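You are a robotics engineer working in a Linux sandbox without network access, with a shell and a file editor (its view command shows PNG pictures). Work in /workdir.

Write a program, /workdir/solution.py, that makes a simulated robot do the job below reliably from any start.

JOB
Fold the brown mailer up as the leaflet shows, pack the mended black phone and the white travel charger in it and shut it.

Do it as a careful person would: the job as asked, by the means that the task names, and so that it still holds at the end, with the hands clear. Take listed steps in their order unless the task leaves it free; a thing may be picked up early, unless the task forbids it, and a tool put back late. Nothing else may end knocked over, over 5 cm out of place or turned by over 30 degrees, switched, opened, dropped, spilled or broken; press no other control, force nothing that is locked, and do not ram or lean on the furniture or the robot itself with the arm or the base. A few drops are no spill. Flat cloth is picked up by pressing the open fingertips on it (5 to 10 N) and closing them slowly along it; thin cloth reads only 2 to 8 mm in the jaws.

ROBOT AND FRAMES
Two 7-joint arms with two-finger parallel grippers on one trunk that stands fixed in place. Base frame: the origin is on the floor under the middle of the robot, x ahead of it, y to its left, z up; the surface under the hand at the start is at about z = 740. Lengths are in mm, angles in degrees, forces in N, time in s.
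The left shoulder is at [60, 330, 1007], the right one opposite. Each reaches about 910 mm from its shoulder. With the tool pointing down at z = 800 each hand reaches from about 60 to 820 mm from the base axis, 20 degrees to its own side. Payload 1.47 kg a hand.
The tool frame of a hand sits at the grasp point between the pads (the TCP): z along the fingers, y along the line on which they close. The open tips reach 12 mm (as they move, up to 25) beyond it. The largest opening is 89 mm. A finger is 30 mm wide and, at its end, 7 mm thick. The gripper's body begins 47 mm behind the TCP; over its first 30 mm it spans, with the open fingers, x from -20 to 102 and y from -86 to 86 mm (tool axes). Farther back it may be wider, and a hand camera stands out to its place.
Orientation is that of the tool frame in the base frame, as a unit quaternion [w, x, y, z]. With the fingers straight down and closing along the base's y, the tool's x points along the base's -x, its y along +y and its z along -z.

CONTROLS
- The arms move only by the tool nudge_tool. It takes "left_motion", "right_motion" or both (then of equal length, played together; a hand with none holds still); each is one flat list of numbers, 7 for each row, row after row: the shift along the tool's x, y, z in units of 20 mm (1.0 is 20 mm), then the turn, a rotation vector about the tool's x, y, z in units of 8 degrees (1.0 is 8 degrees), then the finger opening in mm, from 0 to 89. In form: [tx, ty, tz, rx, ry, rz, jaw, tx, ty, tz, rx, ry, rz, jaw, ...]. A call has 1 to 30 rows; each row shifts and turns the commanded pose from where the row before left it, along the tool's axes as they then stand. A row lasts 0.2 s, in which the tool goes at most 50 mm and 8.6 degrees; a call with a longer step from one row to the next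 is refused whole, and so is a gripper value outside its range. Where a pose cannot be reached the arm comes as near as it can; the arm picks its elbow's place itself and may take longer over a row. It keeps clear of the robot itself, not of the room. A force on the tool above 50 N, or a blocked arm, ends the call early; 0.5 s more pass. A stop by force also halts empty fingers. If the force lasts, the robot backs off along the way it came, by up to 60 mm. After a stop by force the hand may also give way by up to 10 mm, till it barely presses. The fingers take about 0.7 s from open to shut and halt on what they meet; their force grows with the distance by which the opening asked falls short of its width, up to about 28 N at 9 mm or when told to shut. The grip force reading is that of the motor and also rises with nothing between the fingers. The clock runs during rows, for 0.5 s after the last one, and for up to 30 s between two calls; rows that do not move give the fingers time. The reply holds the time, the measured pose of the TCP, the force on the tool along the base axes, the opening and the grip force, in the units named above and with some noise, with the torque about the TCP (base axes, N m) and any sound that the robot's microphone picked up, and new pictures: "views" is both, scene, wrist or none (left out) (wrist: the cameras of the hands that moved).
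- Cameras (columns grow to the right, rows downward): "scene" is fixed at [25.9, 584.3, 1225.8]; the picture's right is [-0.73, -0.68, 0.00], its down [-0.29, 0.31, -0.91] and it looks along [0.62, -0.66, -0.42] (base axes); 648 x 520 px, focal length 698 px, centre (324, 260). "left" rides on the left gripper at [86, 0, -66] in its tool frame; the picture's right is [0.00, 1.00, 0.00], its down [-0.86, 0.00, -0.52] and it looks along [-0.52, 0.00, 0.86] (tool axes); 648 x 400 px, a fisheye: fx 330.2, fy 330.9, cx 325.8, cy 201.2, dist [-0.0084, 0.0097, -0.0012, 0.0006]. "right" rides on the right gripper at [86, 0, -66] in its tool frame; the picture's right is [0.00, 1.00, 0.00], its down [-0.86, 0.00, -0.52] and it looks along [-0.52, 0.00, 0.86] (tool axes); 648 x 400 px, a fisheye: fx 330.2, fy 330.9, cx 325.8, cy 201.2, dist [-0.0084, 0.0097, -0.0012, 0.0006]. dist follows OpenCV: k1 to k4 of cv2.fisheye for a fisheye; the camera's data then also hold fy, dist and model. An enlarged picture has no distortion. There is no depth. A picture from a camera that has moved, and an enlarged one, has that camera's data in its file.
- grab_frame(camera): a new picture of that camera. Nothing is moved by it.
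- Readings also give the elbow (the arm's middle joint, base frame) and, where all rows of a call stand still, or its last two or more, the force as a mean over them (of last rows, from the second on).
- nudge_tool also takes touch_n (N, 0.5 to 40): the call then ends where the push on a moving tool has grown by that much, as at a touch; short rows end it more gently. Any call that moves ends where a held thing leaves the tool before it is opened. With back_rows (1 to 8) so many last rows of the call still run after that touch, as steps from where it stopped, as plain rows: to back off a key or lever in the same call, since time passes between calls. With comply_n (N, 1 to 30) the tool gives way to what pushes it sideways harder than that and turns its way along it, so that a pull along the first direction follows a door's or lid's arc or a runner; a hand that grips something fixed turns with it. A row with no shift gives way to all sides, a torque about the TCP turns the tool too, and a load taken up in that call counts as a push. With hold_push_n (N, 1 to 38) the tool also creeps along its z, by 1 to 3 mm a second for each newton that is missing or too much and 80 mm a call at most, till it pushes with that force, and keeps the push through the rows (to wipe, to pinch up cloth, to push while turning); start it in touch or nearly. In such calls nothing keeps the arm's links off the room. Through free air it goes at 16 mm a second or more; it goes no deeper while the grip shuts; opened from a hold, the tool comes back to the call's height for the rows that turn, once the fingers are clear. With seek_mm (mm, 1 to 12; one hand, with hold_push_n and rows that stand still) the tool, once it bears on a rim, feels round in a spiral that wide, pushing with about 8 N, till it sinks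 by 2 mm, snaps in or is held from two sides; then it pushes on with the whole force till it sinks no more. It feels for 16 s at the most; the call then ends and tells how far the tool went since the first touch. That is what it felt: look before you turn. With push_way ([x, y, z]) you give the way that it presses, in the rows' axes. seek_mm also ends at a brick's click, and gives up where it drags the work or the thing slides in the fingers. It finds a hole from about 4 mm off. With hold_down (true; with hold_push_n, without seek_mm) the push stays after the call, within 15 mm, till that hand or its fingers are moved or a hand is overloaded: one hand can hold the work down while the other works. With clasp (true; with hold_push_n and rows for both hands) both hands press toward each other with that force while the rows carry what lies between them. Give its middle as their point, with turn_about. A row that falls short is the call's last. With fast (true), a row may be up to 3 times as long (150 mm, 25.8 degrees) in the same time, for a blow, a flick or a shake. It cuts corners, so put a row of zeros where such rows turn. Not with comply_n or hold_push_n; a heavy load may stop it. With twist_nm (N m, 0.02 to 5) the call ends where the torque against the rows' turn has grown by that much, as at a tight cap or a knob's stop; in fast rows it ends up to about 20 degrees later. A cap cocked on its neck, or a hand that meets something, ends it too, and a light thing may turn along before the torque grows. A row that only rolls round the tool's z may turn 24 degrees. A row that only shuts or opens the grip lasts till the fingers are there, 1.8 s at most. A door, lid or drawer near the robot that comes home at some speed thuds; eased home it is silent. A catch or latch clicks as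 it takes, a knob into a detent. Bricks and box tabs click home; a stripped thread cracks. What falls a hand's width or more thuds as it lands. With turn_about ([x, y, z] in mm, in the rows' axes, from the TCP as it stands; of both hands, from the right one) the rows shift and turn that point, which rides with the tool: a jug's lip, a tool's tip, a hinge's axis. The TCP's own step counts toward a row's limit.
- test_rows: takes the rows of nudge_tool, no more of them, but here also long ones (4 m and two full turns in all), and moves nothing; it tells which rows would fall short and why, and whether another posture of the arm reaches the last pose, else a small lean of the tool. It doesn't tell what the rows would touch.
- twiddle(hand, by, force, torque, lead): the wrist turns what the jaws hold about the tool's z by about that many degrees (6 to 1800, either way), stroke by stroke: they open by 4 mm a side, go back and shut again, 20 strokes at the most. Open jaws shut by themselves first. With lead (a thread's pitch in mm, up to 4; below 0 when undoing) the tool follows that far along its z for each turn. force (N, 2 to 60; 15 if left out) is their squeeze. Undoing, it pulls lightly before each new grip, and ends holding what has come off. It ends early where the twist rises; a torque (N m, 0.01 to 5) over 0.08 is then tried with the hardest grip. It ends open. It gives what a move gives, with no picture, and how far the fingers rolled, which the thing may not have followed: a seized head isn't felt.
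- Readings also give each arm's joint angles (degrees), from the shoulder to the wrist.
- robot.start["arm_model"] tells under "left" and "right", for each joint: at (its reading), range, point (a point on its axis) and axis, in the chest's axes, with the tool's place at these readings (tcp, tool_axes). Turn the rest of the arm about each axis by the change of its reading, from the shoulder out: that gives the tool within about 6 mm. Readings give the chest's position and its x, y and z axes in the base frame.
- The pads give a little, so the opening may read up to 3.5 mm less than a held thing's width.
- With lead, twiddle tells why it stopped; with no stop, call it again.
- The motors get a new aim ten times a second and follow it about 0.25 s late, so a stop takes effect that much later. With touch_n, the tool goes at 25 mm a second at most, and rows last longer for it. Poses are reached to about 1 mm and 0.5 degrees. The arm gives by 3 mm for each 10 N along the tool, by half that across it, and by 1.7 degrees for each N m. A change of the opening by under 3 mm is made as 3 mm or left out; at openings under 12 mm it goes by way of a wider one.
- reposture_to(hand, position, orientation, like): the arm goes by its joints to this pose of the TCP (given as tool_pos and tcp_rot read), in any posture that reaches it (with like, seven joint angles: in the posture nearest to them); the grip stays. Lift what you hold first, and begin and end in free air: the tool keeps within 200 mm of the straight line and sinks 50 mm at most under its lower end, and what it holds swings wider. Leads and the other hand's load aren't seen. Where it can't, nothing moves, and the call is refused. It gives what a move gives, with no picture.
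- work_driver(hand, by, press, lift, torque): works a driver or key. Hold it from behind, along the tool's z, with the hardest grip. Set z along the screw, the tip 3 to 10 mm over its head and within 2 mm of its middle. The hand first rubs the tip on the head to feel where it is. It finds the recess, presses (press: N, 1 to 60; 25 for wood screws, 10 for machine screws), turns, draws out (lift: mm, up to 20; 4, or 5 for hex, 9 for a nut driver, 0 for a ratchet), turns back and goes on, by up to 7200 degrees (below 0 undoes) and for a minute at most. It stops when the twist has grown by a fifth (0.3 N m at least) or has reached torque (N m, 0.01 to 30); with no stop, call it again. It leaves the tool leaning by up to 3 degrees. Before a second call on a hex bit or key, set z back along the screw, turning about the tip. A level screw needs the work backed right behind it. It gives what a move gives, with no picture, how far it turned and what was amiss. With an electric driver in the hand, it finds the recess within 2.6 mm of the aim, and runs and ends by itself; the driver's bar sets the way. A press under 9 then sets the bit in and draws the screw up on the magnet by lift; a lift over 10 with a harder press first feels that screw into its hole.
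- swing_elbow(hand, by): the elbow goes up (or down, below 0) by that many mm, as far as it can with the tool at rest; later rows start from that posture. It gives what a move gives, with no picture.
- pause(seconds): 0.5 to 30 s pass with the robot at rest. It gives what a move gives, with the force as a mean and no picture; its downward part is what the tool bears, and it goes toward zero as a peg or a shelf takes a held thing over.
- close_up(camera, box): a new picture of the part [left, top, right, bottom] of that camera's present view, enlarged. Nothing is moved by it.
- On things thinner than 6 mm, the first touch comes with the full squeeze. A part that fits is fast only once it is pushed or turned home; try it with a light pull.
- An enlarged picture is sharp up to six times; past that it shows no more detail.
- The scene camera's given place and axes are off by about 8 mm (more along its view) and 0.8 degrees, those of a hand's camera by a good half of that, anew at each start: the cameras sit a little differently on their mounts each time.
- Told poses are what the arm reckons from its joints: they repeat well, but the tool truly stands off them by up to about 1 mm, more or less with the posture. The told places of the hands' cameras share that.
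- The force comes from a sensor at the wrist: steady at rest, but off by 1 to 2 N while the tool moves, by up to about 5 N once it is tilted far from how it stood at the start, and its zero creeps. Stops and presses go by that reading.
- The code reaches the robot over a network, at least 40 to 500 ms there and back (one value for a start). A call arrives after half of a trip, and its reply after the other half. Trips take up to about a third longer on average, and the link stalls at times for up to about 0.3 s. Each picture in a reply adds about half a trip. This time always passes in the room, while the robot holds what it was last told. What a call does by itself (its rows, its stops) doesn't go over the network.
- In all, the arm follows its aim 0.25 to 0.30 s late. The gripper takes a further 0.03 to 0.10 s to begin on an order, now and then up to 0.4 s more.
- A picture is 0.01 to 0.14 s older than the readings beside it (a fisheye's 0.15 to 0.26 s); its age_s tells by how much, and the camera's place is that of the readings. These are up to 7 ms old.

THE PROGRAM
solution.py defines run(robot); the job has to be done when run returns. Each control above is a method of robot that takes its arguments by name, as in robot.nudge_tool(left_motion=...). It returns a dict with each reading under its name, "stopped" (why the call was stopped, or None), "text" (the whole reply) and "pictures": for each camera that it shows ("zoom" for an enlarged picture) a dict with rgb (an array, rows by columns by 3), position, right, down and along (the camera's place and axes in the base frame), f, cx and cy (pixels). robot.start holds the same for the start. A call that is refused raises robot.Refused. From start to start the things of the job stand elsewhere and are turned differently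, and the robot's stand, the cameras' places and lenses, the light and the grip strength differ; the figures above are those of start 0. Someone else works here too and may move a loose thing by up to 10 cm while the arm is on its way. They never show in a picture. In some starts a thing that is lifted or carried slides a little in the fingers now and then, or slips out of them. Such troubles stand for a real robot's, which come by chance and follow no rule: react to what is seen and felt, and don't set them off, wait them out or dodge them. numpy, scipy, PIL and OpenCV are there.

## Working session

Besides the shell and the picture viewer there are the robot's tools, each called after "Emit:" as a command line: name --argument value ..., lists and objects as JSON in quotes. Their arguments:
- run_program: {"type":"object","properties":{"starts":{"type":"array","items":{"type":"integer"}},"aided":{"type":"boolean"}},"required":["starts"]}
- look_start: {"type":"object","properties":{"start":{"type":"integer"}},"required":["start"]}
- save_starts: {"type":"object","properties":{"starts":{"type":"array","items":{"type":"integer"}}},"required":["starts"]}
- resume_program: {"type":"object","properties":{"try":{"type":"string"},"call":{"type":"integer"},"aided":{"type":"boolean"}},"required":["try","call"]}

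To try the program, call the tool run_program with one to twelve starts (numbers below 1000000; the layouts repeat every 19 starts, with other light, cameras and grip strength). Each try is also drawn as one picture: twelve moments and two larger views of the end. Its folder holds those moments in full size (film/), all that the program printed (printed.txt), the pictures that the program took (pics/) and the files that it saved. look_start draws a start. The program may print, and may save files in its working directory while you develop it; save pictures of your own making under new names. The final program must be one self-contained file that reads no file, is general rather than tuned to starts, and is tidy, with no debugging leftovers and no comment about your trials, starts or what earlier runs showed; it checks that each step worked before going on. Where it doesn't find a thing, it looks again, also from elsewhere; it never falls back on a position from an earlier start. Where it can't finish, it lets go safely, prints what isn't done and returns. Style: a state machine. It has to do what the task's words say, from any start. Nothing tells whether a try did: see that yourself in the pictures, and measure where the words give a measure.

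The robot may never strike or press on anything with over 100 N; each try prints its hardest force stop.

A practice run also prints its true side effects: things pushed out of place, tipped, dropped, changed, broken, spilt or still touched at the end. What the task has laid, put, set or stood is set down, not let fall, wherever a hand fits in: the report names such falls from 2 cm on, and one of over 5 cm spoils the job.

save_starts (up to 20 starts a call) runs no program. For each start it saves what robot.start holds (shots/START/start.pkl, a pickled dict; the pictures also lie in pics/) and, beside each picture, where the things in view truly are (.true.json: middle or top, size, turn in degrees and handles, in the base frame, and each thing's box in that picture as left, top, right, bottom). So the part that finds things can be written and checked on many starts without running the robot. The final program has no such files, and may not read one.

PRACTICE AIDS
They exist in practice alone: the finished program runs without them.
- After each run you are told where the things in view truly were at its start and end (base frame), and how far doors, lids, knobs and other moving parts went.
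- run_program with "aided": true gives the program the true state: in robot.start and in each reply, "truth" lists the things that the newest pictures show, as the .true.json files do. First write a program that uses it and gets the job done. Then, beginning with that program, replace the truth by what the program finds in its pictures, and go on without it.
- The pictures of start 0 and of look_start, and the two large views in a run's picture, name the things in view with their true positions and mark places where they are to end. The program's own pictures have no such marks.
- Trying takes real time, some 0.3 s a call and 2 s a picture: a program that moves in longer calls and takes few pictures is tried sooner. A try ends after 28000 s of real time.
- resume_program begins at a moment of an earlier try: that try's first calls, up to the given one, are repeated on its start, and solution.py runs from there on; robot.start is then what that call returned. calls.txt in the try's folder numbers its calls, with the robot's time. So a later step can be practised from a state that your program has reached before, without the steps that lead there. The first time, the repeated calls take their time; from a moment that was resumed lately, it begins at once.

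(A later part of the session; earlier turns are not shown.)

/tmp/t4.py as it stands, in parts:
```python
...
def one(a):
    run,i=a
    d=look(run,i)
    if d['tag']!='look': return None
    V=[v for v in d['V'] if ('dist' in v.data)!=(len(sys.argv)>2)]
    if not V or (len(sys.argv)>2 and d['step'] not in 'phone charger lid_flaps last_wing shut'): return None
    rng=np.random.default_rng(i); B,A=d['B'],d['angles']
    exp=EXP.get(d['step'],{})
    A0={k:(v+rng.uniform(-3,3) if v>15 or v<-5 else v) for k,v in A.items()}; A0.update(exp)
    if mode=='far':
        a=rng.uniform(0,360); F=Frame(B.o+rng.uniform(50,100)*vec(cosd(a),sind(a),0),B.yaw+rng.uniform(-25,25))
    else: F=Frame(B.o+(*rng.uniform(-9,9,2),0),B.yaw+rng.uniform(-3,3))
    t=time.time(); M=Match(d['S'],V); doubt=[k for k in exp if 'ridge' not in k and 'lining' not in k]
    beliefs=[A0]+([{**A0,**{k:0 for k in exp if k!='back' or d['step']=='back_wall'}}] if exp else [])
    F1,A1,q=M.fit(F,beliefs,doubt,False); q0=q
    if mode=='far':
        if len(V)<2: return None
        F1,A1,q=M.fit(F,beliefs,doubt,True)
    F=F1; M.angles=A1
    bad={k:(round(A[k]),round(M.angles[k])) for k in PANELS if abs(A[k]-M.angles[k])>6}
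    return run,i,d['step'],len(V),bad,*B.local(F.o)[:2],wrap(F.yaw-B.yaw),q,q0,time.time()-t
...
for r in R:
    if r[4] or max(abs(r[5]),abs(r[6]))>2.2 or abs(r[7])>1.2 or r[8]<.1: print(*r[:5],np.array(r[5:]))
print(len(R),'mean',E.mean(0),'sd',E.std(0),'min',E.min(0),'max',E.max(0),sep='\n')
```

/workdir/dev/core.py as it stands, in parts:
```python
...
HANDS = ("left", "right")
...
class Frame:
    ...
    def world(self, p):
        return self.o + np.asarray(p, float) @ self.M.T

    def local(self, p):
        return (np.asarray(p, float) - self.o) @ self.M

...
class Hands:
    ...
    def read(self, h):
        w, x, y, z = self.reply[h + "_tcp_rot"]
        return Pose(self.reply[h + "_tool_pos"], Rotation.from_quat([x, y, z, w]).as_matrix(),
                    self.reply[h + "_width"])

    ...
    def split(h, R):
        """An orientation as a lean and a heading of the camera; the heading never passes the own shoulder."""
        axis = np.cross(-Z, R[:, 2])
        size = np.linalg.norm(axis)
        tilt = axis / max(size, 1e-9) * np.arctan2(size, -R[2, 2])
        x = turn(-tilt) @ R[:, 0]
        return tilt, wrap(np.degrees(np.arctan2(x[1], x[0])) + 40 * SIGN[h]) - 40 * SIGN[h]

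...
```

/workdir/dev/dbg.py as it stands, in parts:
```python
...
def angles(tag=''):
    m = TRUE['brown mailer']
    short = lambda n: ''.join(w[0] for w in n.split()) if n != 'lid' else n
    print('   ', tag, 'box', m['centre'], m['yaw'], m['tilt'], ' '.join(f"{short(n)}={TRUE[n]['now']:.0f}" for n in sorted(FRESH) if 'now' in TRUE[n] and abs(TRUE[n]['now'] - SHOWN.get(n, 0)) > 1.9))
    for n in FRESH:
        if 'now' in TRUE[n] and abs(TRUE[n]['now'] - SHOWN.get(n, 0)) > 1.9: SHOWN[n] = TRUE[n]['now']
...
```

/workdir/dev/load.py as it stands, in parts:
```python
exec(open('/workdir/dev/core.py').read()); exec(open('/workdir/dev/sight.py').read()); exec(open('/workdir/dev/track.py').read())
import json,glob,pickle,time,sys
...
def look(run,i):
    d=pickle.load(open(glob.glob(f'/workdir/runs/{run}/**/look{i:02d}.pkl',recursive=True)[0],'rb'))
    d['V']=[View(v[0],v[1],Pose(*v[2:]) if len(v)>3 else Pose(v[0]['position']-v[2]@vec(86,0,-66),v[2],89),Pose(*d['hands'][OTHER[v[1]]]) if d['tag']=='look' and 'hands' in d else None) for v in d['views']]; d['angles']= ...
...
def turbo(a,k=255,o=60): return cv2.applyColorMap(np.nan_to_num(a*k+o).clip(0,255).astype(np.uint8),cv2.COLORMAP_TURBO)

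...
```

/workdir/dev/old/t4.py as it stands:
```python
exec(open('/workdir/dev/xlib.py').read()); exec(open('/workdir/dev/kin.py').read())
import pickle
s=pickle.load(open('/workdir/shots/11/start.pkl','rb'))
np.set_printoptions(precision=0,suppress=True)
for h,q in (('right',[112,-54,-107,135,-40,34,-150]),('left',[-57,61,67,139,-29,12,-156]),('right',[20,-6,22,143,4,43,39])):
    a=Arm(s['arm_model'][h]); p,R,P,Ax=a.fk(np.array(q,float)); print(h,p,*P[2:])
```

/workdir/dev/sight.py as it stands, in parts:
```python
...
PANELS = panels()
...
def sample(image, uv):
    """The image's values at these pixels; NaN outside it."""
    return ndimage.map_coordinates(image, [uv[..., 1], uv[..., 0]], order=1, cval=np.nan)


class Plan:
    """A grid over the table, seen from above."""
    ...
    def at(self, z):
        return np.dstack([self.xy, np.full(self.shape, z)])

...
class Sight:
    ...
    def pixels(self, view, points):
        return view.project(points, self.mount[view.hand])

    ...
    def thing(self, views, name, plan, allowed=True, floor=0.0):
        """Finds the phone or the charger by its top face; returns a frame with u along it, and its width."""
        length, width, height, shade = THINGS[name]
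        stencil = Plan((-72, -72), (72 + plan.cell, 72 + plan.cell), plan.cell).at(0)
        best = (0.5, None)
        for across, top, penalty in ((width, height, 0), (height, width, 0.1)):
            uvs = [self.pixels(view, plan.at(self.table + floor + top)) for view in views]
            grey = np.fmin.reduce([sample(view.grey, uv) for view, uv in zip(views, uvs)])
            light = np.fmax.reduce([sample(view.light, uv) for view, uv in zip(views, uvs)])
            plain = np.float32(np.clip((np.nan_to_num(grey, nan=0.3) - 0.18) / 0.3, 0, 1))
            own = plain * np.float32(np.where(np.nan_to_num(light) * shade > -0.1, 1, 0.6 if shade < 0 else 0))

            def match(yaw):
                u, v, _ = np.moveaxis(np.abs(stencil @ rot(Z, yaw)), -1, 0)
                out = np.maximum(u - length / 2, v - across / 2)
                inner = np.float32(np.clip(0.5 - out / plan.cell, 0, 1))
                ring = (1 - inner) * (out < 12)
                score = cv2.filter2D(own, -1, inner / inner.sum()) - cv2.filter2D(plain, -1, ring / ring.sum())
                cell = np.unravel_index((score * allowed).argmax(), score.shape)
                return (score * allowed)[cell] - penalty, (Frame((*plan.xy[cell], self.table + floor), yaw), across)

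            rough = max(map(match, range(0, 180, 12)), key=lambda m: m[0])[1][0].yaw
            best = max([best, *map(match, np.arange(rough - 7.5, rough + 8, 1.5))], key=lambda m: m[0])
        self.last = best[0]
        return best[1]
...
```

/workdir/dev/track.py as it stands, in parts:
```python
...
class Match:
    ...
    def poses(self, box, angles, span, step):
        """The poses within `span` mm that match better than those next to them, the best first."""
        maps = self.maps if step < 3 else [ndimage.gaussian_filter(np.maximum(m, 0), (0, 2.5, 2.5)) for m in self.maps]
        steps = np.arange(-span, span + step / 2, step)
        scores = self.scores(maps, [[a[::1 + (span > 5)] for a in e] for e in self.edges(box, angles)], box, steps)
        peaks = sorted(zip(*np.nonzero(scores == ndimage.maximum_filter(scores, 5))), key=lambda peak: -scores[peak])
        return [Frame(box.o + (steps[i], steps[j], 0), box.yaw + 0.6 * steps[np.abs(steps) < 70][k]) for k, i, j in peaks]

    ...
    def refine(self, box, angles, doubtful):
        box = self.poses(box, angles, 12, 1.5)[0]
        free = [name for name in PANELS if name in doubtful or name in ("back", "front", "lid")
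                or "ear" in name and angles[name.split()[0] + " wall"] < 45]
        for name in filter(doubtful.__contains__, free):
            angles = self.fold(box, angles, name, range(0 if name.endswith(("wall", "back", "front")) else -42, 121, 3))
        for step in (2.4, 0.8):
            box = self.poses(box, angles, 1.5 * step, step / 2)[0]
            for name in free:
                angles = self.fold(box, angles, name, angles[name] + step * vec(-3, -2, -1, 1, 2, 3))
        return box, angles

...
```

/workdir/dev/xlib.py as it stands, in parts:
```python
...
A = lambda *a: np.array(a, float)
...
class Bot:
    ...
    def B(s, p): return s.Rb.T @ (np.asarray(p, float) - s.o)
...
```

View /tmp/m.png

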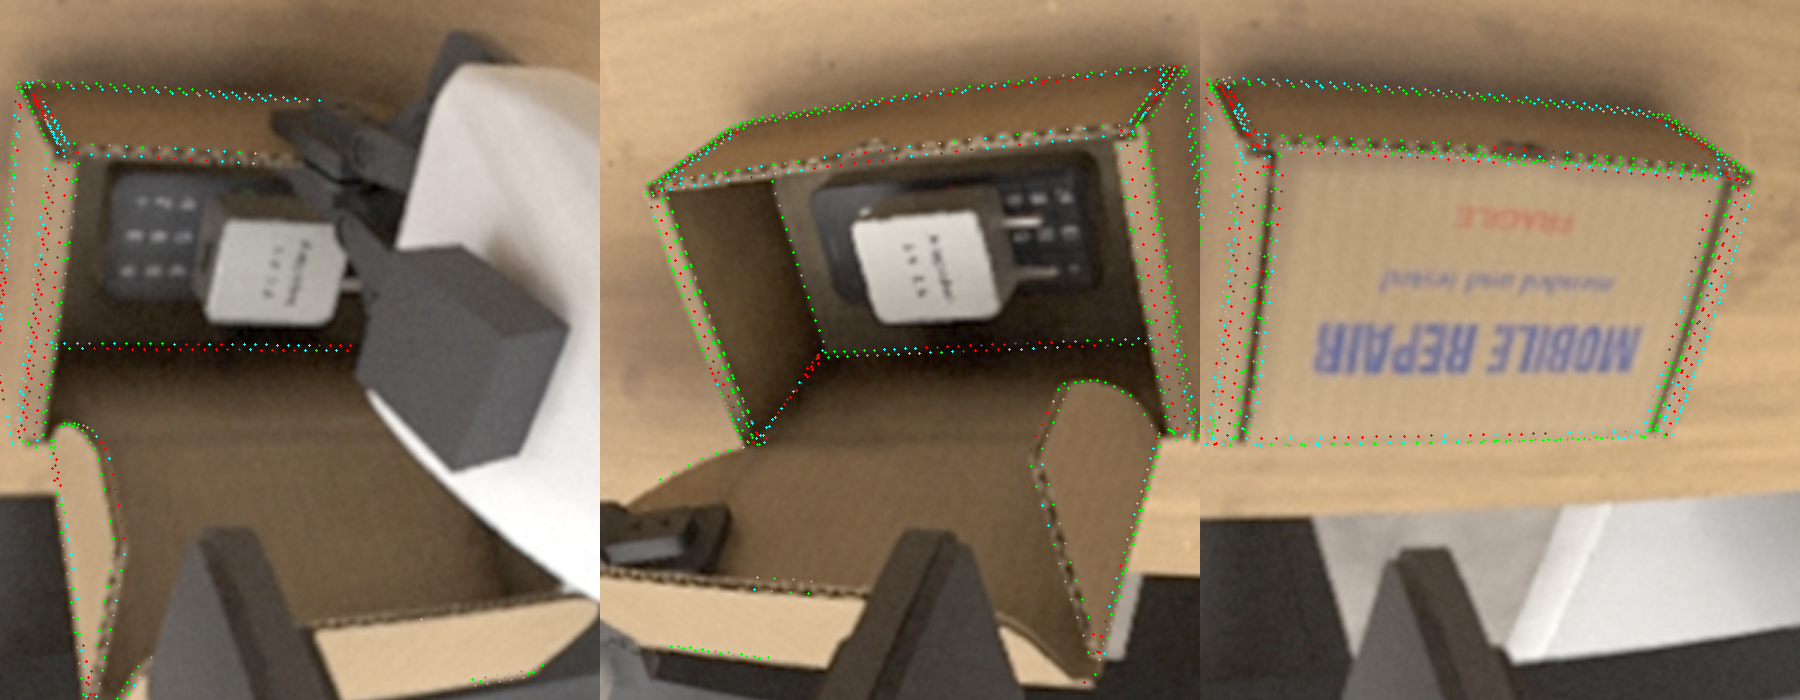

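```bash
cd /workdir/dev; python3 - <<'E'
s=open('track.py').read()
s=s.replace("""        scores = self.scores(maps, [[a[::1 + (span > 5)] for a in e] for e in self.edges(box, angles)], box, steps)
""","""        edges = self.edges(box, angles)
        if span > 5:
            edges = [[a[e[0][:, 2] < 70][::2] for a in e] for e in edges]
        scores = self.scores(maps, edges, box, steps)
""")
s=s.replace("""        free = [name for name in PANELS if name in doubtful or name in ("back", "front", "lid")
                or "ear" in name and angles[name.split()[0] + " wall"] < 45]
""","""        loose = [f"{h} {flap}" for h in HANDS if angles[h + " wall"] < 45 for flap in ("back ear", "front ear")]
        free = [name for name in PANELS if name in (*doubtful, *loose, "lid") or loose and name in ("back", "front")]
""")
open('track.py','w').write(s)
s=open('/tmp/t4.py').read()
s=s.replace("v+rng.uniform(-3,3) if v>15 or v<-5 else v","v+rng.uniform(-5,5) if k in('lid','tuck') or (k in ('back','front') and A['left wall']<45 and v>15) else v").replace("or r[8]<.1","or r[8]<.07").replace(">2.2",">3")
open('/tmp/t4.py','w').write(s)
E
OMP_NUM_THREADS=1 python3 /tmp/t4.py near
cat > /tmp/t7.py <<'E'
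exec(open('/workdir/dev/load.py').read())
for run,ii in (('037_start6',(18,21,24)),('037_start8',(18,21,24)),('037_start12',(16,19,22))):
  for i in ii:
    d=look(run,i); B=d['B']; S=d['S']; V=[v for v in d['V'] if 'dist' in v.data]; out=[]
    for name,fl in (('phone',3),('charger',19)):
        for vs in (V,V[:1],V[1:]):
            r=S.thing(vs,name,Plan(B.o[:2]-100,B.o[:2]+100,2),floor=fl); out.append((round(float(S.last),2),r and B.local(r[0].o)[:2].round().tolist()))
    for name,t in (('phone','mended black phone'),('charger','white travel charger')):
        c=np.array(d['truth'][t]['centre']); r=S.thing(V,name,Plan(c[:2]-150,c[:2]+150,3)); out.append(('T',round(float(S.last),2),r and (r[0].o-c)[:2].round().tolist()))
    print(run[-3:],i,*out)
E
python3 /tmp/t7.py
```

```text
037_start8 24 charger 2 {} [-0.41 -3.23 -0.09  0.13  0.13  1.37]
79
mean
[ 0.09 -0.91 -0.12  0.16  0.16  2.28]
sd
[0.71 1.06 0.29 0.03 0.03 1.19]
min
[-1.66 -3.23 -1.03  0.09  0.09  0.62]
max
[2.25 2.25 0.6  0.24 0.24 5.67]
rt6 18 (0.5, None) (0.5, None) (0.5, None) (0.5, None) (0.5, None) (0.5, None) ('T', 0.84, [0.0, 0.0]) ('T', 0.84, [6.0, -6.0])
rt6 21 (0.85, [2.0, -4.0]) (0.85, [2.0, -4.0]) (0.83, [2.0, -4.0]) (0.5, None) (0.5, None) (0.5, None) ('T', 0.83, [0.0, 0.0]) ('T', 0.85, [6.0, -6.0])
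rt6 24 (0.58, [2.0, -4.0]) (0.59, [2.0, -4.0]) (0.57, [2.0, -4.0]) (0.55, [-0.0, -2.0]) (0.5, None) (0.5, None) ('T', 0.55, [-3.0, 0.0]) ('T', 0.5, None)
rt8 18 (0.5, None) (0.5, None) (0.5, None) (0.5, None) (0.5, None) (0.5, None) ('T', 0.8, [3.0, 9.0]) ('T', 0.77, [12.0, -3.0])
rt8 21 (0.72, [4.0, -4.0]) (0.71, [2.0, -4.0]) (0.67, [6.0, -4.0]) (0.5, None) (0.5, None) (0.5, None) ('T', 0.67, [0.0, 3.0]) ('T', 0.76, [12.0, -6.0])
rt8 24 (0.5, None) (0.51, [2.0, -0.0]) (0.5, None) (0.51, [-0.0, -6.0]) (0.5, None) (0.5, None) ('T', 0.5, None) ('T', 0.5, None)
t12 16 (0.5, None) (0.5, None) (0.5, None) (0.5, None) (0.5, None) (0.5, None) ('T', 0.78, [3.0, 3.0]) ('T', 0.85, [9.0, 0.0])
t12 19 (0.84, [0.0, -2.0]) (0.84, [0.0, -2.0]) (0.79, [0.0, -4.0]) (0.5, None) (0.5, None) (0.5, None) ('T', 0.83, [-3.0, 0.0]) ('T', 0.85, [9.0, 0.0])
t12 22 (0.57, [0.0, -2.0]) (0.6, [0.0, -2.0]) (0.55, [0.0, -2.0]) (0.57, [0.0, -4.0]) (0.5, None) (0.5, None) ('T', 0.55, [-3.0, 0.0]) ('T', 0.5, None)
```

```bash
cd /workdir/dev; python3 - <<'E'
s=open('sight.py').read()
s=s.replace("""np.where(np.nan_to_num(light) * shade > -0.1, 1, 0.6 if shade < 0 else 0))
""","""np.where(np.nan_to_num(light) * shade > -0.1 - floor / 50, 1, 0.6 if shade < 0 else 0))
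            around = own if floor > 10 else plain
""").replace("cv2.filter2D(plain, -1, ring","cv2.filter2D(around, -1, ring")
open('sight.py','w').write(s)
E
python3 /tmp/t7.py | cut -c1-170
```

```text
rt6 18 (0.5, None) (0.5, None) (0.5, None) (0.5, None) (0.5, None) (0.5, None) ('T', 0.84, [0.0, 0.0]) ('T', 0.84, [6.0, -6.0])
rt6 21 (0.85, [2.0, -4.0]) (0.85, [2.0, -4.0]) (0.84, [2.0, -4.0]) (0.76, [14.0, -14.0]) (0.5, None) (0.88, [14.0, -14.0]) ('T', 0.83, [0.0, 0.0]) ('T', 0.85, [6.0, -6.0]
rt6 24 (0.58, [2.0, -4.0]) (0.59, [2.0, -4.0]) (0.58, [2.0, -4.0]) (0.7, [-2.0, -2.0]) (0.91, [-0.0, -2.0]) (0.66, [20.0, -10.0]) ('T', 0.55, [-3.0, 0.0]) ('T', 0.5, None
rt8 18 (0.5, None) (0.5, None) (0.5, None) (0.5, None) (0.5, None) (0.5, None) ('T', 0.8, [3.0, 9.0]) ('T', 0.77, [12.0, -3.0])
rt8 21 (0.72, [4.0, -4.0]) (0.71, [2.0, -4.0]) (0.68, [6.0, -4.0]) (0.74, [-15.0, -17.0]) (0.5, None) (0.78, [17.0, -17.0]) ('T', 0.67, [0.0, 3.0]) ('T', 0.76, [12.0, -6.
rt8 24 (0.5, None) (0.51, [2.0, -0.0]) (0.5, None) (0.72, [-2.0, -6.0]) (0.92, [-2.0, -6.0]) (0.68, [18.0, -11.0]) ('T', 0.5, None) ('T', 0.5, None)
t12 16 (0.5, None) (0.5, None) (0.5, None) (0.5, None) (0.5, None) (0.5, None) ('T', 0.78, [3.0, 3.0]) ('T', 0.85, [9.0, 0.0])
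t12 19 (0.84, [0.0, -2.0]) (0.85, [0.0, -2.0]) (0.79, [0.0, -4.0]) (0.66, [16.0, -16.0]) (0.5, None) (0.65, [8.0, -16.0]) ('T', 0.83, [-3.0, 0.0]) ('T', 0.85, [9.0, 0.0])
t12 22 (0.57, [0.0, -2.0]) (0.61, [0.0, -2.0]) (0.55, [0.0, -2.0]) (0.73, [-2.0, -4.0]) (0.79, [0.0, -4.0]) (0.77, [0.0, -4.0]) ('T', 0.55, [-3.0, 0.0]) ('T', 0.5, None)
```

```bash
cd /workdir/dev; cat > /tmp/t8.py <<'E'
exec(open('/workdir/dev/load.py').read())
rows=[]
for run,ii in (('037_start6',(21,24)),('037_start8',(21,24)),('037_start12',(19,22))):
  row=[]
  for i in ii:
    d=look(run,i); B=d['B']; S=d['S']
    for v in [v for v in d['V'] if 'dist' in v.data]:
        P=Plan((-55,-90),(55,90),1); uv=S.pixels(v,B.world(P.at(41)[...,[1,0,2]]))
        g,l=sample(v.grey,uv),sample(v.light,uv); rgb=np.dstack([sample(v.rgb[...,k],uv) for k in (2,1,0)])
        row.append(np.vstack([np.uint8(rgb.clip(0,255)),turbo(l,100,150),turbo(g)]))
        print(run[-3:],i,v.hand,[int(((g>.4)&(l>t)).sum()) for t in (-.6,-.4,-.2,0)])
  rows.append(np.hstack(row))
cv2.imwrite('/tmp/m.png',np.vstack(rows))
E
python3 /tmp/t8.py
```

```text
rt6 21 left [1192, 758, 527, 417]
rt6 21 right [3484, 2035, 852, 506]
rt6 24 left [2559, 2182, 1944, 1840]
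rt6 24 right [3340, 2855, 2172, 1900]
rt8 21 left [1556, 810, 585, 411]
rt8 21 right [3552, 2756, 1349, 664]
rt8 24 left [2738, 2188, 1964, 1847]
rt8 24 right [3487, 2904, 2342, 2004]
t12 19 left [1054, 777, 575, 444]
t12 19 right [3358, 1948, 892, 601]
t12 22 left [2654, 2509, 2325, 2149]
t12 22 right [3261, 2434, 2086, 1978]
```

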